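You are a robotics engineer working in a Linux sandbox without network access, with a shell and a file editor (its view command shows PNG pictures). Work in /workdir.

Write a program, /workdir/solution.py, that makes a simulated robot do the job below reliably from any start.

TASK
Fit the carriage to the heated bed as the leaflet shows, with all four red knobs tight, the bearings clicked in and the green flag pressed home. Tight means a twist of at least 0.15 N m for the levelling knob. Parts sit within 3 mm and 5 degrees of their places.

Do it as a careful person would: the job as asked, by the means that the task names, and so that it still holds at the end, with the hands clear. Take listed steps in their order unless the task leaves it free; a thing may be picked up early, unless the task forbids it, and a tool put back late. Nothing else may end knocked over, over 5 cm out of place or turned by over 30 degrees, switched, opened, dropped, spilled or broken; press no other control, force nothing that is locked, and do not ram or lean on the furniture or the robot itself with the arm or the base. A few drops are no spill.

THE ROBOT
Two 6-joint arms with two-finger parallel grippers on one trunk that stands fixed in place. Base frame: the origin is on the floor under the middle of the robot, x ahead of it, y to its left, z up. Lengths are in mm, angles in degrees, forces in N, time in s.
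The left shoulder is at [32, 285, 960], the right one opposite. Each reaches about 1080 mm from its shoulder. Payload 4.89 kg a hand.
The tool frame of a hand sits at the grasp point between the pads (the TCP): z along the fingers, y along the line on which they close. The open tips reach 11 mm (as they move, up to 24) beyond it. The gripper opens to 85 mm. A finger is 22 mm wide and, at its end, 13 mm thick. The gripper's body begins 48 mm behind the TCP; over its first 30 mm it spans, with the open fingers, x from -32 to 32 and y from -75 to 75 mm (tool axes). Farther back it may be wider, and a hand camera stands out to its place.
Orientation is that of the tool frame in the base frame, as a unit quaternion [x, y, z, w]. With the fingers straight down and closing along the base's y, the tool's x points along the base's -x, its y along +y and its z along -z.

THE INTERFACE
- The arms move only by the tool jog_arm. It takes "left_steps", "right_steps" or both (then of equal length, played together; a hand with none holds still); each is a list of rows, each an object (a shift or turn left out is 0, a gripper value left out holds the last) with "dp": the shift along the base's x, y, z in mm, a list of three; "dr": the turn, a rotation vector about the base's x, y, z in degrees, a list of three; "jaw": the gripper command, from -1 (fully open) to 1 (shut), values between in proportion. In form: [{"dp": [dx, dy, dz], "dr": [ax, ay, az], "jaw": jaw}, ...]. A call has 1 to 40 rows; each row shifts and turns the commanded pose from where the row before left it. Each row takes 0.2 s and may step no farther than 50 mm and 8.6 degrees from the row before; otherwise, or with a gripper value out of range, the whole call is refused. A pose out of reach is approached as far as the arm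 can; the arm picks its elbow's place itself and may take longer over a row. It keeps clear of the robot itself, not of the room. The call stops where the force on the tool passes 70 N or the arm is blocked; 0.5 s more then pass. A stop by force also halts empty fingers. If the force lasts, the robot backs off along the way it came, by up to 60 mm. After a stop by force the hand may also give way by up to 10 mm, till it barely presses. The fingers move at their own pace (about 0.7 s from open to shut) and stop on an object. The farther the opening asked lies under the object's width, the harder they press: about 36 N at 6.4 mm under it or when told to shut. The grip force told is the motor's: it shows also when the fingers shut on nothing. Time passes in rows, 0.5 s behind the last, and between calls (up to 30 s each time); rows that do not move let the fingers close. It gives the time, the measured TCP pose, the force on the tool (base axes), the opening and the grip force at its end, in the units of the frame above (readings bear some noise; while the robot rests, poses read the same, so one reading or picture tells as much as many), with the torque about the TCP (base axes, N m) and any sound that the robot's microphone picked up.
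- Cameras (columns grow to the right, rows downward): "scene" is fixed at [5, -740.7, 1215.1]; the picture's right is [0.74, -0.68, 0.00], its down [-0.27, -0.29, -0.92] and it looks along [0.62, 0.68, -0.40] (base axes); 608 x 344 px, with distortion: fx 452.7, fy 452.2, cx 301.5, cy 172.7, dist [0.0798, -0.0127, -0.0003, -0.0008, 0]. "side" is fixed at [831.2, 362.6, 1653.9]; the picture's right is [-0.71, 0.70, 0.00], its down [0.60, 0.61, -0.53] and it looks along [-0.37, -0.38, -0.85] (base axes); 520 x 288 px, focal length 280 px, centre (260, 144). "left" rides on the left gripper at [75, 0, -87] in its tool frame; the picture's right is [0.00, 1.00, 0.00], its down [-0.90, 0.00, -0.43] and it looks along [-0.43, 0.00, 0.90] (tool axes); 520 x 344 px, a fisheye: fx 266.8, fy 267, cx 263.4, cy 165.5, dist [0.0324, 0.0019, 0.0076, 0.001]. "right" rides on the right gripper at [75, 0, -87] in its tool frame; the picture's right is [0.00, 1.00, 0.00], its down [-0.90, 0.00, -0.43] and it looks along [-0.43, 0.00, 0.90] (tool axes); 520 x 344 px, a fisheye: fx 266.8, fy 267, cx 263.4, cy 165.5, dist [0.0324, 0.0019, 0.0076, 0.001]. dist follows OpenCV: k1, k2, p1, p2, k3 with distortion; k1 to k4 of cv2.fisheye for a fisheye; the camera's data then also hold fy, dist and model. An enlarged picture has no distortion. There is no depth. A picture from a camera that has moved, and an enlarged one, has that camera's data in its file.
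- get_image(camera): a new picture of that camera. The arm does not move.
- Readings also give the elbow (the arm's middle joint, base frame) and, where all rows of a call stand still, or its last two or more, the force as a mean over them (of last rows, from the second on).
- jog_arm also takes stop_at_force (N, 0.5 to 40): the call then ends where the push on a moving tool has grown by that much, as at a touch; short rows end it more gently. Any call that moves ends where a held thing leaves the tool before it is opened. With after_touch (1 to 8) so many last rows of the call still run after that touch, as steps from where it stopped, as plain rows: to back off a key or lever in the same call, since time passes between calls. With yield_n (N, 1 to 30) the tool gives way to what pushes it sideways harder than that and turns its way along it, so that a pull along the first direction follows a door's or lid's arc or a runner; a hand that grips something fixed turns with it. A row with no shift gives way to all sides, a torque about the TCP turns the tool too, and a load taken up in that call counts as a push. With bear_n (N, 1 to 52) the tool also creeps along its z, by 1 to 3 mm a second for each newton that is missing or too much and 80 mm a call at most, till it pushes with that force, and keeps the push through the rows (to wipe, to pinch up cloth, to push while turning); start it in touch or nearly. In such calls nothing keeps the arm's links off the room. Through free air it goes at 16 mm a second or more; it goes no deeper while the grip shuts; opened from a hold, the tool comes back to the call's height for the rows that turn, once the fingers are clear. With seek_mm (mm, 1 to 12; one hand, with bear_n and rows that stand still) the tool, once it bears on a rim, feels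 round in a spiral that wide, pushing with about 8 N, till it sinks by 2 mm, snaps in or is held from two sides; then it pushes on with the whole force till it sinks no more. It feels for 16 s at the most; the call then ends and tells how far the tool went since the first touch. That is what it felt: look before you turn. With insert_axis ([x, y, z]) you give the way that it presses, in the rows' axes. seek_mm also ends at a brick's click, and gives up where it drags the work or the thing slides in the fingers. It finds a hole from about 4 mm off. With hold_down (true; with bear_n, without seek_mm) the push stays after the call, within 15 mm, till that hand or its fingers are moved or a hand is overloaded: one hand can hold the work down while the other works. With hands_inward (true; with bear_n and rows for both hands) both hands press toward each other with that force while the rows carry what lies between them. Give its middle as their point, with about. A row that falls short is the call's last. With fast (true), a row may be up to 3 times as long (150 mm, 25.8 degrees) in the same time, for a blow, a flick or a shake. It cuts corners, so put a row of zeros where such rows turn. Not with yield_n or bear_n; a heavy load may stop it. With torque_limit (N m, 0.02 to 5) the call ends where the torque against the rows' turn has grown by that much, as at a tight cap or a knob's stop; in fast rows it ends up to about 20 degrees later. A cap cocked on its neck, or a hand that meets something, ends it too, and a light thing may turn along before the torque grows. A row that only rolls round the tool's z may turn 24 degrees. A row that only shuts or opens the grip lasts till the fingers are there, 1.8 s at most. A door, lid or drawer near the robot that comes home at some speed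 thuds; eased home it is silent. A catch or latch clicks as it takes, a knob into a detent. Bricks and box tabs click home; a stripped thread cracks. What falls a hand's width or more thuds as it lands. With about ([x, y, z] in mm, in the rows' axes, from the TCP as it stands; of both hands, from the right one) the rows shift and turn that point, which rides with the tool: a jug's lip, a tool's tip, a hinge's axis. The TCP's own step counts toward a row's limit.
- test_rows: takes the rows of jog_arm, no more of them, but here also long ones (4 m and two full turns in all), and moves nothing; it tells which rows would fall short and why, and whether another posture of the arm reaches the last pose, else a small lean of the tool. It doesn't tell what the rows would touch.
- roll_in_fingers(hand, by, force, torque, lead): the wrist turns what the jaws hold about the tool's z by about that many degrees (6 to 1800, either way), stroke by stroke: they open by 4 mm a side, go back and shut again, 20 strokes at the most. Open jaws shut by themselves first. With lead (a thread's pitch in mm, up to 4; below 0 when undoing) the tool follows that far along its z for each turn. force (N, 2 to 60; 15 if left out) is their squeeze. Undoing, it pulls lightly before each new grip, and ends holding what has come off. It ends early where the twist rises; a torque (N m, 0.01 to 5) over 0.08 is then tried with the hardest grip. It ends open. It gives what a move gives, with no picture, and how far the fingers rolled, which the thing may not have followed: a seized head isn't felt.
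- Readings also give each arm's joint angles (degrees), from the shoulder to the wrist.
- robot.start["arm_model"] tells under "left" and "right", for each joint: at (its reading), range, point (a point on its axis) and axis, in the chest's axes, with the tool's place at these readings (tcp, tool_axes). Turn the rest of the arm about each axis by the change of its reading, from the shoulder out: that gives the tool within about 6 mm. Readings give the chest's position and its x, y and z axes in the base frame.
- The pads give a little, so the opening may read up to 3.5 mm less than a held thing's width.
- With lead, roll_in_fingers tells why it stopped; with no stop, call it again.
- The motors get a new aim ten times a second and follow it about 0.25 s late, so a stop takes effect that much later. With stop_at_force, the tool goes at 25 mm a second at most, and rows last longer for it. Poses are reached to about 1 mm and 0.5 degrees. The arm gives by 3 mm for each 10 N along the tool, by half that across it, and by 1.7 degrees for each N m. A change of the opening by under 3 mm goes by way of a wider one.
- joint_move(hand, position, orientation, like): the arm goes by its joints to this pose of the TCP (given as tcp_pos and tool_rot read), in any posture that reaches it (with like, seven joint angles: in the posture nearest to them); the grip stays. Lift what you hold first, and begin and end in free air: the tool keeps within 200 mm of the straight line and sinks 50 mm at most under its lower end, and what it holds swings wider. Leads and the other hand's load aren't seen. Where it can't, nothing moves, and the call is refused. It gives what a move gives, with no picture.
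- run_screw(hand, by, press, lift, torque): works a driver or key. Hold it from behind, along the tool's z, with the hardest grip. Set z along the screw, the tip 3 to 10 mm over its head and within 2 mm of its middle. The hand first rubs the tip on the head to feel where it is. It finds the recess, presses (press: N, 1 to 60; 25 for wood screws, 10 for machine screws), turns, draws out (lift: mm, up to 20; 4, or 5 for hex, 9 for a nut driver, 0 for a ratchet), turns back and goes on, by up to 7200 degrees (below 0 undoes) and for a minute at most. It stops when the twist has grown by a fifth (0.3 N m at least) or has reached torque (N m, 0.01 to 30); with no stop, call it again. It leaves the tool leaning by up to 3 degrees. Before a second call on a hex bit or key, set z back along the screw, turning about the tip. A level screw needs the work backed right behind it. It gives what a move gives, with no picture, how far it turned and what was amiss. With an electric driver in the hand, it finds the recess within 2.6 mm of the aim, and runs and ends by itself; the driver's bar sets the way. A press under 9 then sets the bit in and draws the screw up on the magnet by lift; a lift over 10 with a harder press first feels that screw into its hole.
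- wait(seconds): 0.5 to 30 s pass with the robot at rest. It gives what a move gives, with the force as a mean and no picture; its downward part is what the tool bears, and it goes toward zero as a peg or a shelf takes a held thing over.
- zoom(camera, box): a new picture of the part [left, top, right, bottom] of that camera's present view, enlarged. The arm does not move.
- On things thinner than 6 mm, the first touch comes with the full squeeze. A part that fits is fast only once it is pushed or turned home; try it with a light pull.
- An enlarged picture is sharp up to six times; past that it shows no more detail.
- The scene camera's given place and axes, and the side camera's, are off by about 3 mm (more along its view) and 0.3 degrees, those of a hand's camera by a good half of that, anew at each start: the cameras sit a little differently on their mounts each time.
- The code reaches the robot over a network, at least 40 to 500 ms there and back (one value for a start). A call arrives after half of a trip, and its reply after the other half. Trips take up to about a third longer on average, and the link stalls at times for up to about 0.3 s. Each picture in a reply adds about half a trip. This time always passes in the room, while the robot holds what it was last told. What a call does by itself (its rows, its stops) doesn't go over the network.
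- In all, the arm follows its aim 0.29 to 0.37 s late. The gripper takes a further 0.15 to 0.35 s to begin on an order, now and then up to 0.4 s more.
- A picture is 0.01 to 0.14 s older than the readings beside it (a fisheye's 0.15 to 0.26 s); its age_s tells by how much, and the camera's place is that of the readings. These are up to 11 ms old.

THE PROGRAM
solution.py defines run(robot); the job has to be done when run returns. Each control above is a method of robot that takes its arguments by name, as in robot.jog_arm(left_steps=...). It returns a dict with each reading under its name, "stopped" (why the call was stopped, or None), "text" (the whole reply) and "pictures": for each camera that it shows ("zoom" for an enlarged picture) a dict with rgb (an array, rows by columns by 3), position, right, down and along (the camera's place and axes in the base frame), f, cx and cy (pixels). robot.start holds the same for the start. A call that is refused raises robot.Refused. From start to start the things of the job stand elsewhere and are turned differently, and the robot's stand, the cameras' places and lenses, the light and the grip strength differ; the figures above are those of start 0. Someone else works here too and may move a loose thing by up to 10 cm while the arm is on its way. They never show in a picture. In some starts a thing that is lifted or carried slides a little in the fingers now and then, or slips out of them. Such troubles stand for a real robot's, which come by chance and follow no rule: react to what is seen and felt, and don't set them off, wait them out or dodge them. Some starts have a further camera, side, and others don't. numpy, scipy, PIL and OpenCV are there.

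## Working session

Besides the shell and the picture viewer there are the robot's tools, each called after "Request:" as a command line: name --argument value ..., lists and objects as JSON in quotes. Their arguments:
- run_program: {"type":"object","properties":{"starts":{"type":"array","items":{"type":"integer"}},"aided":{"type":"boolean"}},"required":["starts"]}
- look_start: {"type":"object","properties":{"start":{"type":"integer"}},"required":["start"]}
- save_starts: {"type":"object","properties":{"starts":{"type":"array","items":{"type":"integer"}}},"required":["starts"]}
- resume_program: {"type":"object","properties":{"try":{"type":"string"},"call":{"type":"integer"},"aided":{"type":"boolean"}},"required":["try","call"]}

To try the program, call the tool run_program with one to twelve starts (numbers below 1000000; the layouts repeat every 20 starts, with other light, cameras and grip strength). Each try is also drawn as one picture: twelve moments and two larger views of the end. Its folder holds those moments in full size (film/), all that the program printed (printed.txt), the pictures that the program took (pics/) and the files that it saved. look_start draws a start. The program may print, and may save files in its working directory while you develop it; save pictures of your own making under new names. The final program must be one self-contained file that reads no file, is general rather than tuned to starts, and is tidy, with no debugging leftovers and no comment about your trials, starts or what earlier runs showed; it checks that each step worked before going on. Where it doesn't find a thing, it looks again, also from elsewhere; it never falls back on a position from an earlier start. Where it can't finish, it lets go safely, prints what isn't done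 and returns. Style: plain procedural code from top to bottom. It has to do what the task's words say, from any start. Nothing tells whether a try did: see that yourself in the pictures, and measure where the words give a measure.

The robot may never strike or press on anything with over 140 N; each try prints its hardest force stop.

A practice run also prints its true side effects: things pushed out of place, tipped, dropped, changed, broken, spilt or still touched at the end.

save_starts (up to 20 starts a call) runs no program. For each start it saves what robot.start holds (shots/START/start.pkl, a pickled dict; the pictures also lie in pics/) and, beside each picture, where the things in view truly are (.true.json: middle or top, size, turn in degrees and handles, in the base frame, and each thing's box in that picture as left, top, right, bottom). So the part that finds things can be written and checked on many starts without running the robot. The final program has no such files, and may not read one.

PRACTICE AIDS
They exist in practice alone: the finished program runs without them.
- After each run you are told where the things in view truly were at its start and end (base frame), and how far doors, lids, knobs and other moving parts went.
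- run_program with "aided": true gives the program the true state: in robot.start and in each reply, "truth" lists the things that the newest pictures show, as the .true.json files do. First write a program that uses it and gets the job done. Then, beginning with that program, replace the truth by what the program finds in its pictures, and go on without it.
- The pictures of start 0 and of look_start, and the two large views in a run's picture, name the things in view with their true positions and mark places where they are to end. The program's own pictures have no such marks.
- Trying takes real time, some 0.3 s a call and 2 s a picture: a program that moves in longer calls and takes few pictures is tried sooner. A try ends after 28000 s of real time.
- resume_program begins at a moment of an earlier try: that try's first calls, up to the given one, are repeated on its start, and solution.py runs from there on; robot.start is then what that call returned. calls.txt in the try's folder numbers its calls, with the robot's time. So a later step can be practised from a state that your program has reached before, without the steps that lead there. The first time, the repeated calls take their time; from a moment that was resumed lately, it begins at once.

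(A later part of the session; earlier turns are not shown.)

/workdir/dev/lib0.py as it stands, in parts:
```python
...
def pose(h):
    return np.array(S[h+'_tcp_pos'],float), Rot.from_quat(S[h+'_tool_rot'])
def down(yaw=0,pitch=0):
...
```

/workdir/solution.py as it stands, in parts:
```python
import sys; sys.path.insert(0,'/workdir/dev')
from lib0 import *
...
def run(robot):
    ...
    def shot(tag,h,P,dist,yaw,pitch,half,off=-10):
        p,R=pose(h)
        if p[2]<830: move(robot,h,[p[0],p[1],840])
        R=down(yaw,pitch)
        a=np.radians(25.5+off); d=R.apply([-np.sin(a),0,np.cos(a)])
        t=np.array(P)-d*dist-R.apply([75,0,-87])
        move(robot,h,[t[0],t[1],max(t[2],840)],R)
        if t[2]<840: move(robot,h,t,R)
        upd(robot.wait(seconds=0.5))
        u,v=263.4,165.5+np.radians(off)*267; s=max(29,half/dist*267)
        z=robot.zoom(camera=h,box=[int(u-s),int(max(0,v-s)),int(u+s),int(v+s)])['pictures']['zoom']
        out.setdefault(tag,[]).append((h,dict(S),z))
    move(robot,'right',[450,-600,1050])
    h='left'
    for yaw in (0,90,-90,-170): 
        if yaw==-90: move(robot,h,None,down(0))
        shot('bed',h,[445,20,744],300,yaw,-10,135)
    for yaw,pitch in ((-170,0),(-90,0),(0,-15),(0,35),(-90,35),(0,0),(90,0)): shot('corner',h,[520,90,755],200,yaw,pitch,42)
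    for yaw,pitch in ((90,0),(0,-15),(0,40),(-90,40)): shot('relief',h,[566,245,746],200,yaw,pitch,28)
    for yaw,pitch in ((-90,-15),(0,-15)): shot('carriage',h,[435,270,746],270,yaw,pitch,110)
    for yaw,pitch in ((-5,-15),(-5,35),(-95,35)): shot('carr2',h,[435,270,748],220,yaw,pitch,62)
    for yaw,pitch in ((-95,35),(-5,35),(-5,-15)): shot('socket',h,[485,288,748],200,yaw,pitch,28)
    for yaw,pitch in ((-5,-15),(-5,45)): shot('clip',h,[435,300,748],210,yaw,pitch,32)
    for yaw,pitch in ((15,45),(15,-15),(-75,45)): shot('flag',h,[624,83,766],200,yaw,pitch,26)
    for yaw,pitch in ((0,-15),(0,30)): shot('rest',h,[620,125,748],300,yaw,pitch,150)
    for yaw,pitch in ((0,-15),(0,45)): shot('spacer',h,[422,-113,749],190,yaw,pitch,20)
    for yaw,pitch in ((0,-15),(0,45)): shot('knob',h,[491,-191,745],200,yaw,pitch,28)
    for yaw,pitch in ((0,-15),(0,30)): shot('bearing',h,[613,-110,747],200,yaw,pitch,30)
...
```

View /tmp/m.png

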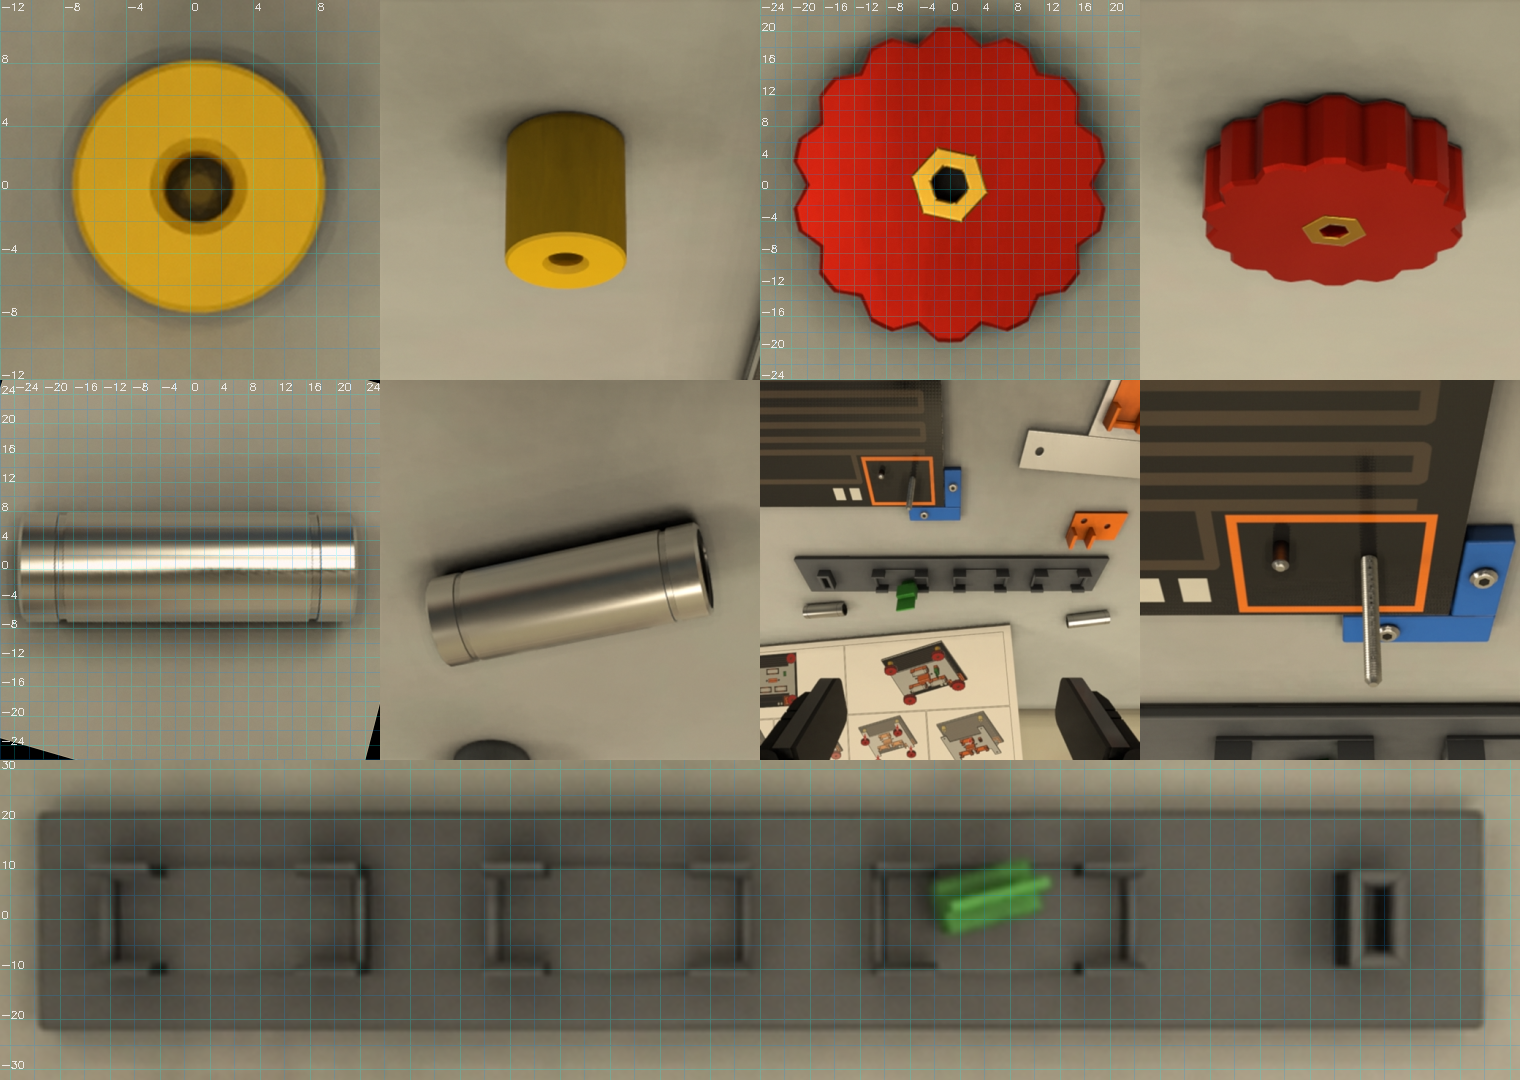

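```bash
cd /workdir; cat > dev/p1_geom.py <<'E'
"""Fit the carriage to the heated bed, in the order of the leaflet.

Every part has a small edge model. The models are fitted to enlarged pictures of the hand cameras:
on the bench before a grasp, in the fingers before a fit, and on the bed after it.
Lengths are in mm, angles in degrees, forces in N. Poses are 4 x 4 matrices.
"""
import math

import cv2
import numpy as np
from numpy.linalg import inv, norm
from scipy.spatial.transform import Rotation


# ---------------------------------------------------------------- poses

def frame(at=(0, 0, 0), turn=(0, 0, 0)):
    pose = np.eye(4)
    pose[:3, :3] = Rotation.from_rotvec(np.radians(np.array(turn, float))).as_matrix()
    pose[:3, 3] = at
    return pose


def upright(x, y, z, yaw=0.0):
    return frame((x, y, z), (0, 0, yaw))


def place(pose, points):
    return np.asarray(points, float) @ pose[:3, :3].T + pose[:3, 3]


def shifted(pose, by):
    return frame(by) @ pose


def nudged(pose, step, axes):
    """The pose shifted by step[:3] and turned by step[3:] about its own origin, both along the given axes."""
    out = frame(turn=axes @ step[3:]) @ pose
    out[:3, 3] = pose[:3, 3] + axes @ step[:3]
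    return out


def turn_between(a, b):
    return np.degrees(Rotation.from_matrix(b[:3, :3] @ a[:3, :3].T).as_rotvec())


def wrap(angle):
    return (angle + 180) % 360 - 180


def heading(vector):
    return math.degrees(math.atan2(vector[1], vector[0]))


def angle_between(a, b):
    return math.degrees(math.acos(np.clip(np.dot(a, b), -1, 1)))


# ---------------------------------------------------------------- models of the things
# An edge sample is a point and a direction. A solid is a list of planes that bound it.

def line(a, b, gap):
    a, b = np.array(a, float), np.array(b, float)
    count = max(2, round(norm(b - a) / gap))
    points = a + np.outer((np.arange(count) + 0.5) / count, b - a)
    return np.c_[points, np.tile((b - a) / norm(b - a), (count, 1))]


def outline(xs, ys, z, gap):
    corners = [(xs[0], ys[0], z), (xs[1], ys[0], z), (xs[1], ys[1], z), (xs[0], ys[1], z)]
    return np.vstack([line(corners[i - 1], corners[i], gap) for i in range(4)])


def ring(x, y, z, radius, count=16):
    a = np.arange(count) * 2 * np.pi / count
    return np.c_[x + radius * np.cos(a), y + radius * np.sin(a), z + 0 * a, -np.sin(a), np.cos(a), 0 * a]


def marks(*edges):
    return {"edges": np.vstack(edges), "solids": [], "drums": []}


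def box(xs, ys, zs, gap=None):
    """A box; without a gap between edge samples it only hides and obstructs."""
    xs, ys = sorted(xs), sorted(ys)
    edges = [np.zeros((0, 6))]
    if gap:
        edges += [outline(xs, ys, z, gap) for z in zs]
        edges += [line((x, y, zs[0]), (x, y, zs[1]), gap) for x in xs for y in ys if zs[1] - zs[0] > gap]
    planes = np.c_[np.vstack([np.eye(3), -np.eye(3)]), [xs[1], ys[1], zs[1], -xs[0], -ys[0], -zs[0]]]
    return {"edges": np.vstack(edges), "solids": [planes], "drums": []}


def drum(x, y, zs, radius, count=0):
    """A cylinder along z, with so many edge samples on each rim."""
    a = np.arange(12) * np.pi / 6
    sides = np.c_[np.cos(a), np.sin(a), 0 * a, 0.965 * radius + x * np.cos(a) + y * np.sin(a)]
    planes = np.vstack([sides, (0, 0, 1, zs[1]), (0, 0, -1, -zs[0])])
    edges = np.vstack([ring(x, y, z, radius, count) for z in zs]) if count else np.zeros((0, 6))
    return {"edges": edges, "solids": [planes], "drums": [(x, y, zs, radius)] if count else []}


def joined(*shapes):
    return {"edges": np.vstack([s["edges"] for s in shapes]),
            "solids": [planes for s in shapes for planes in s["solids"]],
            "drums": [d for s in shapes for d in s["drums"]]}


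def cradle(x, y, z, gap):
    """The four claws and two end walls that hold a bearing."""
    claws = [box((x + 14 * a, x + 26 * a), (y + 7.85 * b, y + 10.9 * b), (z, z + 11.6), gap)
             for a in SIGNS for b in SIGNS]
    walls = [box((x + 23 * a, x + 26 * a), (y - 8, y + 8), (z, z + 6)) for a in SIGNS]
    return joined(*claws, *walls)


def spacer(height):
    ends = [ring(0, 0, z, 2.7, 12) for z in (0, height)]
    return joined(drum(0, 0, (-height / 2, height / 2), 8, 32), marks(*[e - (0, 0, height / 2, 0, 0, 0) for e in ends]))


def knob_rim(z):
    """The rim of a knob has 14 lobes."""
    corners = [(r * math.cos(a), r * math.sin(a), z) for k in range(14) for r, share in ((18.2, 0), (20, 0.33), (20, 0.67))
               for a in [2 * math.pi * (k + share) / 14]]
    return np.vstack([line(corners[i - 1], corners[i], 9) for i in range(len(corners))])


SIGNS = (-1, 1)
STUDS = [(-78, 78), (78, 78), (78, -78), (-78, -78)]
CRADLES = [(32, 34), (-32, 34), (0, -34)]
SOCKET = (-50, -22)
STUD_TOP = 42

SHAPES = {
    "bed": joined(
        box((-100, 100), (-100, 100), (0, 6)),
        marks(outline((-99.8, 99.8), (-99.8, 99.8), 6, 8),
              outline((-93, -44.8), (62.85, 98.5), 6, 2), outline((-90.57, -47.23), (65.28, 96.07), 6, 2)),
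        *[drum(x, y, (6, STUD_TOP), 2) for x, y in STUDS], drum(-57, 73, (6, 13.5), 2),
        *[box((72.1 * a, 112.4 * a), (100.8 * b, 112.4 * b), (0, 6)) for a in SIGNS for b in SIGNS],
        *[box((100.8 * a, 112.4 * a), (72.1 * b, 100.8 * b), (0, 6)) for a in SIGNS for b in SIGNS]),
    "strain relief": joined(
        box((-21, 21), (-13, 13), (0, 4), 2), box((3, 6), (-1, 13), (4, 16), 2), box((18, 21), (-1, 13), (4, 16), 2),
        marks(ring(-9, -1, 4, 2.45), ring(12, -6, 4, 2.45))),
    "short spacer": spacer(14),
    "long spacer": spacer(18),
    "carriage": joined(
        box((-65.8, 65.8), (-49.8, 49.8), (0, 4), 8), *[box((65.8 * a, 89.7 * a), (-88.6, 88.6), (0, 4), 8) for a in SIGNS],
        box((-17.9, 17.9), (-6.9, 6.9), (4, 21.8), 4), box((-55.2, -44.8), (-31.2, -12.8), (4, 13), 3),
        *[cradle(x, y, 4, 6) for x, y in CRADLES], *[box((x - 26, x + 26), (y - 10.9, y + 10.9), (4, 4.6)) for x, y in CRADLES],
        *[drum(24 * a, 0, (4, 7), 3.5) for a in SIGNS],
        marks(*[ring(x, y, 4, 2.6, 12) for x, y in STUDS],
              *[line((x - 14, y + 10.9 * b, 4.6), (x + 14, y + 10.9 * b, 4.6), 4) for x, y in CRADLES for b in SIGNS])),
    "knob": joined(drum(0, 0, (-5.5, 5.5), 18.7), marks(*[e for z in (-5.5, 5.5) for e in (knob_rim(z), ring(0, 0, z, 2.3, 12))])),
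    "bearing": joined(drum(0, 0, (-22.5, 22.5), 7.5, 28), marks(*[ring(0, 0, 17.5 * a, 7.5, 28) for a in SIGNS])),
    "flag": joined(box((-2, 2), (-6, 6), (0, 9), 1.5), box((-5, 5), (-9, 9), (9, 22.5), 1.5), box((-1, 1), (-9, 9), (22.5, 36), 1.5)),
    "rest": joined(box((-145, 145), (-22, 22), (0, 6), 6), *[cradle(x, 0, 6, 6) for x in (-104, -28, 48)],
                   box((114.5, 125.5), (-9.5, 9.5), (6, 15), 4)),
}
E
cat > dev/p2_fit.py <<'E'


# ---------------------------------------------------------------- fitting models to pictures

def project(picture, points):
    local = (points - picture["pose"][:3, 3]) @ picture["pose"][:3, :3]
    return picture["centre"] + picture["f"] * local[..., :2] / np.maximum(local[..., 2:], 1e-3)


def on_level(picture, pixels, z):
    """Where the rays of these pixels meet the level plane at height z."""
    flat = (np.asarray(pixels, float) - picture["centre"]) / picture["f"]
    rays = np.concatenate([flat, np.ones_like(flat[..., :1])], -1) @ picture["pose"][:3, :3].T
    eye = picture["pose"][:3, 3]
    return eye + rays * (z - eye[2]) / rays[..., 2:]


def sample(image, pixels):
    pixels = pixels.astype(np.float32)
    return cv2.remap(image, pixels[..., 0], pixels[..., 1], cv2.INTER_LINEAR, borderMode=cv2.BORDER_REPLICATE)


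def in_view(picture, pixels, border=4):
    return ((pixels > border) & (pixels < np.array(picture["rgb"].shape[1::-1]) - 1 - border)).all(-1)


def hidden(points, eye, solids):
    """Which of the points the solids hide from the eye."""
    out = np.zeros(len(points), bool)
    for planes in solids:
        rate = (eye - points) @ planes[:, :3].T
        share = (planes[:, 3] - 0.08 - points @ planes[:, :3].T) / np.where(abs(rate) < 1e-9, 1e-9, rate)
        out |= np.where(rate < 0, share, 0).max(1).clip(0) < np.where(rate >= 0, share, 1).min(1).clip(None, 1)
    return out


def seen_edges(shape, pose, picture, others=()):
    """The model's edge samples that the picture can show; others are (shape, pose) pairs that may hide them."""
    eye = place(inv(pose), picture["pose"][:3, 3])
    edges = [shape["edges"]]
    for x, y, zs, radius in shape["drums"]:
        towards = math.atan2(eye[1] - y, eye[0] - x)
        spread = math.acos(min(1, radius / max(1e-6, math.hypot(eye[0] - x, eye[1] - y))))
        for a in (towards - spread, towards + spread):
            foot = (x + radius * math.cos(a), y + radius * math.sin(a))
            edges.append(line((*foot, zs[0]), (*foot, zs[1]), 1.5))
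    edges = np.vstack(edges)
    edges = edges[~hidden(edges[:, :3], eye, shape["solids"])]
    points = place(pose, edges[:, :3])
    keep = in_view(picture, project(picture, points))
    for other, other_pose in [picture["hand"], *others]:
        back = inv(other_pose)
        keep &= ~hidden(place(back, points), place(back, picture["pose"][:3, 3]), other["solids"])
    return edges[keep]


def edge_pixels(picture, pose, edges):
    """Pixel and unit normal of each edge sample."""
    pixels = project(picture, place(pose, edges[:, :3]))
    along = project(picture, place(pose, edges[:, :3] + 0.2 * edges[:, 3:])) - pixels
    along /= norm(along, axis=1, keepdims=True) + 1e-9
    return pixels, along[:, ::-1] * (-1, 1)


def pixels_per_mm(picture, point):
    return picture["f"] / max(20.0, (point - picture["pose"][:3, 3]) @ picture["pose"][:3, 2])


def match_edges(picture, pose, edges, reach):
    """For each sample the picture's best edge within reach (pixels) along its normal, and whether there is one."""
    pixels, normals = edge_pixels(picture, pose, edges)
    steps = np.arange(-math.ceil(reach) - 1, math.ceil(reach) + 1.01, 0.5)
    across = pixels[:, None] + steps[:, None] * normals[:, None]
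    profile = sum(sample(picture["tone"], across + k * normals[:, None, ::-1] * (1, -1)) for k in (-2, 0, 2)) / 3
    slope = norm(profile[:, 2:] - profile[:, :-2], axis=2)
    inner = slope[:, 1:-1]
    peaks = inner * (inner >= slope[:, 2:]) * (inner > slope[:, :-2])
    best = (np.sqrt(peaks) * np.exp(-0.5 * (steps[2:-2] / (0.8 * reach)) ** 2)).argmax(1)
    before, top, after = (slope[np.arange(len(edges)), best + k] for k in range(3))
    offset = steps[best + 2] + 0.25 * (before - after) / np.minimum(before - 2 * top + after, -1e-6)
    return pixels + offset[:, None] * normals, normals, peaks[np.arange(len(edges)), best] > 0.03


def robust_step(misses, give, drawn, width):
    """Solve for the unknowns of misses(unknowns), each held by a prior of spread give that is already drawn by so much."""
    count = len(give)
    start = misses(np.zeros(count))
    slopes = np.stack([(misses(0.01 * unit) - start) / 0.01 for unit in np.eye(count)], 1)
    step = np.zeros(count)
    for _ in range(6):
        weights = 4 / (1 + ((start + slopes @ step) / width) ** 2) ** 2
        step = np.linalg.solve(slopes.T @ (weights[:, None] * slopes) + np.diag(1 / give ** 2),
                               -slopes.T @ (weights * start) - drawn / give ** 2)
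    return step


def fit(shape, pose, pictures, give, axes=np.eye(3), others=(), reaches=(1.5, 0.8, 0.5, 0.4)):
    """Refine a pose; give tells how freely it may shift and turn along the axes. Also returns the share of edges found."""
    give = np.array(give, float)
    drawn = np.zeros(6)
    for reach in reaches:
        found, total = [], 0
        for picture in pictures:
            edges = seen_edges(shape, pose, picture, others)
            total += len(edges)
            if len(edges):
                scale = pixels_per_mm(picture, place(pose, edges[:, :3].mean(0)))
                unit = max(scale, 4.0)
                pixels, normals, good = match_edges(picture, pose, edges, reach * unit)
                found.append((picture, edges[good, :3], pixels[good], normals[good] / unit))
        if sum(len(item[1]) for item in found) < 12:
            return pose, 0.0

        def misses(step):
            moved = nudged(pose, step, axes)
            return np.concatenate([((project(p, place(moved, points)) - pixels) * normals).sum(1)
                                   for p, points, pixels, normals in found])

        step = robust_step(misses, give, drawn, reach / 2)
        share = (abs(misses(step)) < 0.3).sum() / total
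        pose, drawn = nudged(pose, step, axes), drawn + step
    return pose, share


def edge_maps(picture, shrink):
    """How clearly an edge with each of 12 normals passes each pixel of the shrunken picture."""
    tone = cv2.resize(picture["tone"], None, fx=1 / shrink, fy=1 / shrink, interpolation=cv2.INTER_AREA)
    gx, gy = (cv2.Sobel(tone, cv2.CV_32F, *order, scale=0.125) for order in ((1, 0), (0, 1)))
    slopes = [norm(gx * math.cos(a) + gy * math.sin(a), axis=2) for a in np.arange(12) * np.pi / 12]
    clear = [np.maximum(slopes[k] - 1.5 * slopes[k - 6], 0) for k in range(12)]
    return np.stack([c / (c + 0.05) for c in clear])


def search(shape, poses, picture, radius, grain=0.7, others=()):
    """Try the poses, each shifted sideways by up to radius. Returns (score, pose) pairs, the best first."""
    scale = pixels_per_mm(picture, poses[0][:3, 3])
    shrink = max(1, round(scale * grain))
    if shrink not in picture["maps"]:
        picture["maps"][shrink] = edge_maps(picture, shrink)
    span = math.ceil(radius * scale / shrink)
    maps = np.pad(picture["maps"][shrink], ((0, 0), (span, span), (span, span)))
    windows = np.lib.stride_tricks.sliding_window_view(maps, (2 * span + 1, 2 * span + 1), (1, 2))
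    results = []
    for pose in poses:
        edges = seen_edges(shape, pose, picture, others)
        if len(edges) < 12:
            continue
        pixels, normals = edge_pixels(picture, pose, edges)
        column, row = ((pixels + 0.5) // shrink).astype(int).T
        scores = windows[np.rint(np.arctan2(normals[:, 1], normals[:, 0]) * 12 / np.pi).astype(int) % 12, row, column].mean(0)
        best = np.array(np.unravel_index(scores.argmax(), scores.shape))
        middle = place(pose, edges[:, :3].mean(0))
        moved = on_level(picture, project(picture, middle) + (best[::-1] - span) * shrink, middle[2])
        results.append((float(scores.max()), shifted(pose, moved - middle)))
    return sorted(results, key=lambda result: -result[0])
E
cat > dev/p3_robot.py <<'E'


# ---------------------------------------------------------------- the robot

HANDS = ("left", "right")
FINGERS_DOWN = frame(turn=(0, 180, 0))
CAMERA_AT = np.array([75.0, 0, -87])
CAMERA_TILT = 25.5

now = {}      # the newest readings
aim = {}      # the commanded pose of each hand
mount = {}    # the correction of each hand camera's place
lens = {}     # each hand camera's own data
arm = {}      # each arm's model


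def note(reply):
    now.update({key: value for key, value in reply.items() if key != "pictures"})
    return reply


def tool(hand):
    return frame(now[hand + "_tcp_pos"], np.degrees(Rotation.from_quat(now[hand + "_tool_rot"]).as_rotvec()))


def opening(hand):
    return now[hand + "_grip_width"]


def tip_length(width):
    """How far the fingertips reach beyond the TCP at this opening."""
    return float(np.interp(width, (0, 21, 32, 42, 53, 64, 75, 85), (24.2, 24, 23.3, 22.2, 20.3, 17.7, 14.5, 11)))


def fingers(width):
    tip = tip_length(width)
    return joined(*[box((-11, 11), (a * width / 2, a * (width / 2 + 13)), (tip - 60, tip)) for a in SIGNS],
                  box((-32, 32), (-75, 75), (-90, -30)))


def azimuth(hand, point):
    """The heading of the arm's plane when its wrist stands over the point."""
    reach = point[:2] - np.array(arm[hand]["point"][0][:2])
    aside = math.degrees(math.asin(min(1, 135 / norm(reach))))
    return heading(reach) + (aside if hand == "left" else -aside)


def tool_yaw(pose):
    level = frame(turn=lean_of(pose))[:3, :3].T @ pose[:3, :3]
    return heading(-level[:, 0])


def lean_of(pose):
    """The turn that tips a tool pointing straight down to the direction of this one."""
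    axis = np.cross((0, 0, -1), pose[:3, 2])
    return axis / max(norm(axis), 1e-9) * angle_between((0, 0, -1), pose[:3, 2])


def pointing(at, yaw, lean=(0, 0, 0)):
    return frame(at, lean) @ upright(0, 0, 0, yaw) @ FINGERS_DOWN


def wrist_turn(hand, pose):
    return wrap(tool_yaw(pose) - azimuth(hand, place(pose, (0, 0, -242))))


def rows_between(hand, start, end, pace=45.0):
    """Rows for a straight move that turns the wrist the way that its range allows."""
    yaw = tool_yaw(start)
    by = wrap(tool_yaw(end) - yaw)
    by += 360 * round((wrist_turn(hand, end) - wrist_turn(hand, start) - by) / 360)
    leans = lean_of(start), lean_of(end)
    count = max(1, math.ceil(norm(end[:3, 3] - start[:3, 3]) / pace), math.ceil(math.hypot(by, norm(leans[1] - leans[0])) / 7.5))
    poses = [pointing(start[:3, 3] + s * (end[:3, 3] - start[:3, 3]), yaw + s * by, leans[0] + s * (leans[1] - leans[0]))
             for s in np.linspace(0, 1, count + 1)]
    return [{"dp": (b[:3, 3] - a[:3, 3]).tolist(), "dr": turn_between(a, b).tolist()} for a, b in zip(poses, poses[1:])]


def jog(robot, hand, rows, **options):
    """Play the rows. Returns why they were stopped, if they were."""
    for first in range(0, len(rows), 40):
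        reply = note(robot.jog_arm(**{hand + "_steps": rows[first:first + 40]}, **options))
        if reply["stopped"]:
            aim[hand] = tool(hand)
            return reply["stopped"]
    return None


def move(robot, hand, *poses, pace=45.0, **options):
    """Go straight from pose to pose and come to rest. Returns why the move was stopped, if it was."""
    rows = []
    for pose in poses:
        rows += rows_between(hand, aim[hand], pose, pace)
        aim[hand] = pose
    return jog(robot, hand, rows + [{}] * 2, **options)


def set_opening(robot, hand, width):
    jog(robot, hand, [{"jaw": float(np.clip(1 - width / 42.5, -1, 1))}, {}, {}])


def settle(robot, hand, goal, within=0.35):
    """The arm lands a little off each time: correct it till it stands at the goal."""
    for _ in range(7):
        off, turned = goal[:3, 3] - tool(hand)[:3, 3], turn_between(tool(hand), goal)
        if norm(off[:2]) < within and abs(off[2]) < 3 * within and norm(turned) < 0.7 * within:
            break
        move(robot, hand, nudged(aim[hand], 0.7 * np.r_[off, turned], np.eye(3)))


def take_picture(robot, hand, point, half):
    """An enlarged picture that shows at least half mm on each side of the point."""
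    x, y, z = place(inv(tool(hand) @ frame(CAMERA_AT, (0, -CAMERA_TILT, 0)) @ frame(turn=(0, 0, 90))), point)
    own = lens[hand]
    off_axis = math.atan2(math.hypot(x, y), z)
    size = max(30.0, own["f"] * math.atan2(half, norm((x, y, z))))
    middle = np.array([own["cx"], own["cy"]]) + own["f"] * off_axis * np.array([x, y]) / max(1e-6, math.hypot(x, y))
    limit = np.array(own["rgb"].shape[1::-1])
    middle = middle.clip(20, limit - 20)
    corners = np.r_[(middle - size).clip(0), np.minimum(middle + size, limit)]
    zoom = robot.zoom(camera=hand, box=[int(c) for c in corners])["pictures"]["zoom"]
    pose = frame(zoom["position"])
    pose[:3, :3] = Rotation.from_matrix(np.c_[zoom["right"], zoom["down"], zoom["along"]]).as_matrix()
    rgb = np.asarray(zoom["rgb"], np.float32)
    return {"rgb": rgb, "tone": np.log(cv2.GaussianBlur(rgb, (0, 0), 1.0) + 25), "maps": {},
            "pose": pose @ mount[hand], "f": zoom["f"], "centre": np.array([zoom["cx"], zoom["cy"]]),
            "hand": (fingers(opening(hand)), tool(hand))}


def viewing(point, distance, yaw, lean=(0, 0, 0), above_axis=10.0):
    """A tool pose from which the hand camera sees the point, so many degrees above its axis."""
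    pose = pointing((0, 0, 0), yaw, lean)
    a = math.radians(CAMERA_TILT - above_axis)
    return shifted(pose, point - place(pose, CAMERA_AT + distance * np.array([-math.sin(a), 0, math.cos(a)])))


def fit_camera(hand, bed, pictures):
    """Fit the bed and the hand camera's place on its mount together. Returns the bed and the share of edges found."""
    give = np.array([3, 3, 3, 0.15, 0.15, 3, 0.5, 0.5, 0.5, 0.05, 0.05, 0.05])
    drawn = np.zeros(12)
    for reach in (2.5, 1.5, 0.8, 0.5, 0.4):
        found, total = [], 0
        for picture in pictures:
            edges = seen_edges(SHAPES["bed"], bed, picture)
            unit = max(4.0, pixels_per_mm(picture, place(bed, edges[:, :3].mean(0))))
            pixels, normals, good = match_edges(picture, bed, edges, reach * unit)
            found.append((picture, edges[good, :3], pixels[good], normals[good] / unit))
            total += len(edges)

        def misses(step):
            moved, tweak = nudged(bed, step[:6], np.eye(3)), frame(step[6:9], step[9:])
            return np.concatenate([((project({**p, "pose": p["pose"] @ tweak}, place(moved, points)) - pixels) * normals).sum(1)
                                   for p, points, pixels, normals in found])

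        step = robust_step(misses, give, drawn, reach / 2)
        share = (abs(misses(step)) < 0.3).sum() / total
        bed, drawn, tweak = nudged(bed, step[:6], np.eye(3)), drawn + step, frame(step[6:9], step[9:])
        mount[hand] = mount[hand] @ tweak
        for picture in pictures:
            picture["pose"] = picture["pose"] @ tweak
    return bed, share
E
cat > dev/dbg.py <<'E'
import cv2, numpy as np, pickle
def overlay(M,pic,items,name=None,size=None):
    im=np.ascontiguousarray(pic['rgb'][...,::-1]).astype(np.uint8)
    for it in items:
        shape,pose=it[:2]; col=it[2] if len(it)>2 else (255,255,0)
        if isinstance(shape,str): shape=M.SHAPES[shape]
        e=M.seen_edges(shape,pose,pic)
        if len(e):
            for u in M.project(pic,M.place(pose,e[:,:3])): cv2.circle(im,(int(round(u[0])),int(round(u[1]))),1,col,-1)
    if size: im=cv2.resize(im,(size,size),interpolation=cv2.INTER_AREA)
    if name: cv2.imwrite(name,im)
    return im
def ps(T):
    from scipy.spatial.transform import Rotation
    return str(np.round(T[:3,3],2).tolist())+' '+str(np.round(Rotation.from_matrix(T[:3,:3]).as_euler('xyz',degrees=True),2).tolist())
def slim(pic): return {**{k:v for k,v in pic.items() if k not in('tone','maps','rgb')},'rgb':pic['rgb'].astype(np.uint8)}
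def full(pic):
    rgb=pic['rgb'].astype(np.float32)
    return {**pic,'rgb':rgb,'tone':np.log(cv2.GaussianBlur(rgb,(0,0),1.0)+25),'maps':{}}
E
cat > dev/x1.py <<'E'

import sys; sys.path.insert(0,'/workdir/dev')
from dbg import *
import types
M=types.SimpleNamespace(**globals())
def brief(r,h): 
    extra=[l for l in r['text'].split('\n') if not l.startswith(('left_','right_','chest','t:','left joints','right joints'))]
    print('   ',now['t'],now[h+'_tcp_pos'],now[h+'_contact_force'],now.get(h+'_mean force'),now[h+'_moment'],opening(h),now[h+'_finger_force'],extra)
K=[0]
def ov(pic,kind,T):
    K[0]+=1; overlay(M,pic,[(kind,T)],f'ov{K[0]:02d}.png')
beds={}
def travel(robot,h,T,z=860):
    a=aim[h].copy(); b=T.copy(); z=max(z,a[2,3],b[2,3]); a[2,3]=z; b[2,3]=z
    s=move(robot,h,a,b,T)
    if s: print('STOP',s)
def park(robot,h): travel(robot,h,pointing((380,640*(1 if h=='left' else -1),1060),0))
def calib(robot,h,bed):
    pics=[]; corner=place(bed,(-69,80,6)); mid=place(bed,(0,0,6))
    az=azimuth(h,mid); out=upright(0,0,0,az)[:3,1]
    for P,d,yaw,pitch,up,half in ((mid,300,0,-10,15,125),(mid,300,80,0,15,125),(corner,180,80,0,0,42),(corner,180,-80,0,0,42),(corner,180,0,0,0,42),(corner,200,0,30,5,42)):
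        travel(robot,h,viewing(P,d,az+yaw,-pitch*out,up),830)
        pics.append(take_picture(robot,h,P,half))
    bed,sh=fit_camera(h,bed,pics); print('calib',h,ps(bed),ps(mount[h]),sh); beds[h]=bed
    ov(pics[0],'bed',bed); ov(pics[-1],'bed',bed)
LY=frame(turn=(0,90,0))
MID={'strain relief':0,'short spacer':7,'long spacer':9,'carriage':0,'knob':5.5,'bearing':7.5,'flag':0}
# grasp: point, yaw of tool in part, width, tip height above foot
GR={'strain relief':((12,6),0,14,8.5),'short spacer':((0,0),None,16,3),'long spacer':((0,0),None,16,3),'carriage':((0,0),90,36,8.5),'knob':((0,0),None,40,1.5),'bearing':((0,0),0,15,2.5),'flag':((0,0),90,10,11)}
HALF={'strain relief':32,'short spacer':20,'long spacer':22,'carriage':125,'knob':32,'bearing':34,'flag':28}
def pick(robot,h,kind,t,pyaw=0):
    z0=beds[h][2,3]+t['foot_top_z'][0]-740
    T=upright(t['centre'][0]+1,t['centre'][1]-1,z0+MID[kind],t['yaw'])
    if kind=='bearing': T=T@LY
    (gx,gy),gyaw,w,tz=GR[kind]
    yaw=pyaw if gyaw is None else pyaw+wrap(2*(t['yaw']+gyaw-pyaw))/2
    set_opening(robot,h,w+12)
    travel(robot,h,pointing((*T[:2,3],z0+(200 if kind=='carriage' else 110)),yaw))
    pic=take_picture(robot,h,T[:3,3],HALF[kind])
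    cands=[T@upright(0,0,0,a) for a in range(0,26,3)] if kind=='knob' else [T]
    sc,T=search(SHAPES[kind],cands,pic,4)[0]
    T,sh=fit(SHAPES[kind],T,[pic],(3,3,.01,.01,.01,5)); print(kind,ps(T),sc,sh); ov(pic,kind,T)
    pyw=heading(T[:3,2]) if kind=='bearing' else heading(T[:3,0])
    yaw=pyaw if gyaw is None else yaw+wrap(2*(pyw+gyaw-yaw))/2
    p=place(T,(gx,gy,0)); G=pointing((p[0],p[1],z0+tz+tip_length(w)),yaw)
    move(robot,h,shifted(G,(0,0,30))); s=move(robot,h,G,pace=4,stop_at_force=5); print(s); settle(robot,h,G,.5)
    set_opening(robot,h,0); brief(now,h)
    held=inv(tool(h))@T
    move(robot,h,shifted(aim[h],(0,0,70)),pace=15); brief(now,h)
    return inhand(robot,h,kind,held)
def inhand(robot,h,kind,held):
    T=tool(h)@held
    pic=take_picture(robot,h,T[:3,3],HALF[kind])
    T,sh=fit(SHAPES[kind],T,[pic],(3,2,1,1,3,2),pic['hand'][1][:3,:3]); ov(pic,kind,T)
    h2=inv(tool(h))@T; print('inhand',ps(held),'->',ps(h2),sh); return h2
def put(robot,h,kind,held,target,rise,yaw=None,force=5):
    if yaw is not None:
        G=pointing((0,0,0),yaw); G=shifted(G,target[:3,3]-(G@held)[:3,3])
    else: G=target@inv(held)
    travel(robot,h,shifted(G,(0,0,rise+3)),850)
    held=inhand(robot,h,kind,held)
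    if yaw is not None: G=shifted(G,target[:3,3]-(G@held)[:3,3])
    else: G=target@inv(held)
    settle(robot,h,shifted(G,(0,0,rise+3))); print('goal',ps(G),'at',ps(tool(h)))
    s=move(robot,h,shifted(aim[h],(0,0,-rise-6)),pace=1.5,stop_at_force=force); brief(now,h)
    print('short by',np.round(tool(h)[:3,3]-G[:3,3],2))
    return G
def leave(robot,h,kind,target,w):
    set_opening(robot,h,w+6); brief(now,h)
    move(robot,h,shifted(aim[h],(0,0,70)),pace=10); brief(now,h)
    pic=take_picture(robot,h,target[:3,3],HALF[kind]); ov(pic,kind,target)
def run(robot):
    note(robot.start)
    for h in HANDS:
        aim[h]=tool(h); mount[h]=np.eye(4); lens[h]=robot.start['pictures'][h]; arm[h]=robot.start['arm_model'][h]
    tr=robot.start['truth']; tr=tr['things'] if isinstance(tr,dict) else tr
    get=lambda n:[t for t in tr if t['name']==n]
    b=get('heated bed')[0]; bed=upright(b['centre'][0],b['centre'][1],740,b['yaw'])
    park(robot,'left'); calib(robot,'right',bed); park(robot,'right'); calib(robot,'left',bed)
    h='left'; B=beds[h]
    held=pick(robot,h,'strain relief',get('strain relief')[0],-80)
    t=B@upright(-69,79,6); put(robot,h,'strain relief',held,t,36); leave(robot,h,'strain relief',t,14)
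    park(robot,h); h='right'; B=beds[h]
    held=pick(robot,h,'short spacer',get('short spacer')[0])
    t=B@upright(-78,78,17); put(robot,h,'short spacer',held,t,32,-65); leave(robot,h,'short spacer',t,16)
    for s,th in zip(STUDS[1:],get('long spacer')):
        held=pick(robot,h,'long spacer',th)
        t=B@upright(*s,15); put(robot,h,'long spacer',held,t,36,0); leave(robot,h,'long spacer',t,16)
    park(robot,h); h='left'; B=beds[h]
    held=pick(robot,h,'carriage',get('bed carriage')[0],-80)
    t=B@upright(0,0,24); put(robot,h,'carriage',held,t,18); leave(robot,h,'carriage',t,36)
    park(robot,h); h='right'; B=beds[h]
    held=pick(robot,h,'knob',get('levelling knob')[0])
    t=B@upright(*STUDS[3],33.5); put(robot,h,'knob',held,t,14,0)
    pickle.dump((beds,mount,aim,held),open('/workdir/dev/st1.pkl','wb'))
    r=note(robot.roll_in_fingers(hand=h,by=1800,lead=0.7,torque=0.25)); brief(r,h)
    r=note(robot.roll_in_fingers(hand=h,by=1800,lead=0.7,torque=0.25)); brief(r,h)
    aim[h]=tool(h)
    leave(robot,h,'knob',t,42)
E
cat dev/p1_geom.py dev/p2_fit.py dev/p3_robot.py dev/x1.py > solution.py
```

```text
(no output)
```

Request:
run_program --starts '[0]' --aided true

```text
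start 0: the program ran to its end; ended at 506 s after 202 calls; force stops 0; side effects: none; picture: runs/008_start0/film.png
truly, at the start (base frame, mm): strain relief middle [566.0, 245.0, 748.0], turned -90.0 degrees; short spacer middle [669.0, -126.0, 747.0], turned -117.0 degrees; long spacer middle [332.0, -199.0, 749.0], turned 62.0 degrees; long spacer middle [422.0, -113.0, 749.0], turned 120.0 degrees; long spacer middle [477.0, -297.0, 749.0], turned 11.0 degrees; bed carriage middle [435.0, 270.0, 751.0], turned 175.0 degrees; linear bearing middle [688.0, 282.0, 747.0], turned -78.0 degrees; linear bearing middle [613.0, -110.0, 747.0], turned 106.0 degrees; linear bearing middle [671.0, -15.0, 747.0], turned -84.0 degrees; levelling knob middle [383.0, -188.0, 745.0], turned 18.0 degrees; levelling knob middle [402.0, -267.0, 745.0], turned 31.0 degrees; levelling knob middle [491.0, -191.0, 745.0], turned 167.0 degrees; levelling knob middle [598.0, -298.0, 745.0], turned -42.0 degrees; end stop flag middle [624.0, 83.0, 766.0], turned -165.0 degrees; bearing rest middle [620.0, 125.0, 749.0], turned -90.0 degrees; heated bed middle [445.0, 20.0, 761.0], turned -90.0 degrees
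truly, at the end (base frame, mm): strain relief middle [525.0, 89.0, 754.0], turned -91.0 degrees; short spacer middle [704.0, -67.0, 747.0], turned -124.0 degrees; long spacer middle [522.0, -58.0, 755.0], turned 61.0 degrees; long spacer middle [367.0, -58.0, 755.0], turned 117.0 degrees; long spacer middle [367.0, 99.0, 755.0], turned 11.0 degrees; bed carriage middle [445.0, 20.0, 775.0], turned -90.0 degrees; linear bearing middle [688.0, 282.0, 747.0], turned -78.0 degrees; linear bearing middle [613.0, -110.0, 747.0], turned 106.0 degrees; linear bearing middle [671.0, -15.0, 747.0], turned -84.0 degrees; levelling knob middle [367.0, 98.0, 774.0], turned -85.0 degrees; levelling knob middle [402.0, -267.0, 745.0], turned 31.0 degrees; levelling knob middle [491.0, -191.0, 745.0], turned 167.0 degrees; levelling knob middle [598.0, -298.0, 745.0], turned -42.0 degrees; end stop flag middle [624.0, 83.0, 766.0], turned -165.0 degrees; heated bed middle [445.0, 20.0, 761.0], turned -90.0 degrees; bearing rest middle [620.0, 125.0, 749.0], turned -90.0 degrees
 -0.0, 174.99] 0.6989593505859375 0.9123134328358209
None
    310.4 [436.0, 267.9, 772.0] [-0.2, -0.4, 4.8] [-0.16, 0.14, 0.63] [0.02, 0.49, -0.09] 36.2 35.9 []
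    312.7 [436.6, 269.3, 841.9] [-0.7, -0.4, -2.3] [-0.28, 0.04, -2.53] [-0.02, -0.03, 0.0] 36.2 35.3 []
inhand [0.54, -0.22, 31.52] [179.85, 0.33, -89.93] -> [0.17, 1.06, 31.41] [-179.73, 0.49, -89.86] 0.7924528301886793
inhand [0.17, 1.06, 31.41] [-179.73, 0.49, -89.86] -> [0.08, -1.33, 32.18] [179.96, 0.59, -89.98] 0.8188679245283019
goal [446.32, 19.85, 796.66] [179.36, 0.04, -179.86] at [445.8, 19.5, 818.0] [179.54, 0.12, -179.89]
    332.1 [446.5, 20.5, 795.9] [0.8, 0.3, -2.0] [-0.78, 1.04, 1.79] [-0.01, 0.01, -0.03] 36.2 35.3 ["stopped in row 18 (left hand): the force on the tool changed by as much as was asked; the commanded pose now lies on the row's line, as far along as the tool got"]
short by [ 0.18  0.65 -0.76]
    333.9 [446.5, 20.5, 795.9] [0.1, -0.8, -0.1] [0.12, -0.09, -0.38] [0.0, 0.01, -0.01] 42.3 0.1 []
    336.6 [445.6, 20.8, 865.2] [-0.5, -0.4, -0.1] [-0.17, 0.11, 0.01] [0.0, -0.04, -0.02] 42.3 0.0 []
knob [383.84, -187.61, 745.14] [-0.0, -0.0, 18.11] 0.767715573310852 0.7588652482269503
None
    357.0 [383.8, -187.3, 762.8] [0.0, -0.1, 0.0] [0.0, -0.12, 0.16] [0.02, -0.03, -0.02] 39.8 35.8 []
    359.2 [383.4, -187.7, 833.1] [-0.2, -0.5, 0.1] [0.07, -0.25, 0.15] [0.03, 0.03, -0.03] 39.8 35.6 []
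inhand [-0.11, -0.27, 17.66] [-179.96, 0.25, 162.01] -> [-0.4, 0.06, 17.62] [179.3, 2.86, 162.02] 0.8333333333333334
inhand [-0.4, 0.06, 17.62] [179.3, 2.86, 162.02] -> [-0.53, -0.33, 17.49] [179.47, 2.9, 162.04] 0.8823529411764706
goal [367.06, 98.31, 790.67] [180.0, 0.0, 180.0] at [367.3, 98.3, 807.1] [180.0, 0.0, -179.89]
    367.2 [366.8, 98.7, 795.1] [0.9, 0.5, -3.3] [0.17, 0.15, -0.28] [-0.02, -0.07, 0.03] 39.8 35.6 ["stopped in row 10 (right hand): the force on the tool changed by as much as was asked; the commanded pose now lies on the row's line, as far along as the tool got"]
short by [-0.26  0.39  4.43]
    434.6 [366.3, 98.7, 794.9] [0.0, 0.8, -0.2] [-0.1, 0.04, 0.01] [0.02, 0.0, 0.0] 58.5 0.0 ['fingers rolled: 1000.0', 'strokes: 7']
    501.2 [367.3, 98.6, 794.9] [-0.3, 0.1, 0.0] [-0.08, -0.22, 0.16] [-0.01, -0.01, -0.03] 58.5 0.0 ['fingers rolled: 900.0', 'strokes: 6']
    503.1 [367.3, 98.6, 794.9] [-1.2, -0.4, -0.8] [-0.03, -0.1, -0.07] [-0.02, 0.03, -0.03] 48.5 0.1 []
    505.7 [366.5, 97.8, 863.7] [0.5, 0.8, 0.2] [-0.25, -0.39, -0.06] [-0.01, -0.03, 0.02] 48.5 0.1 []
```

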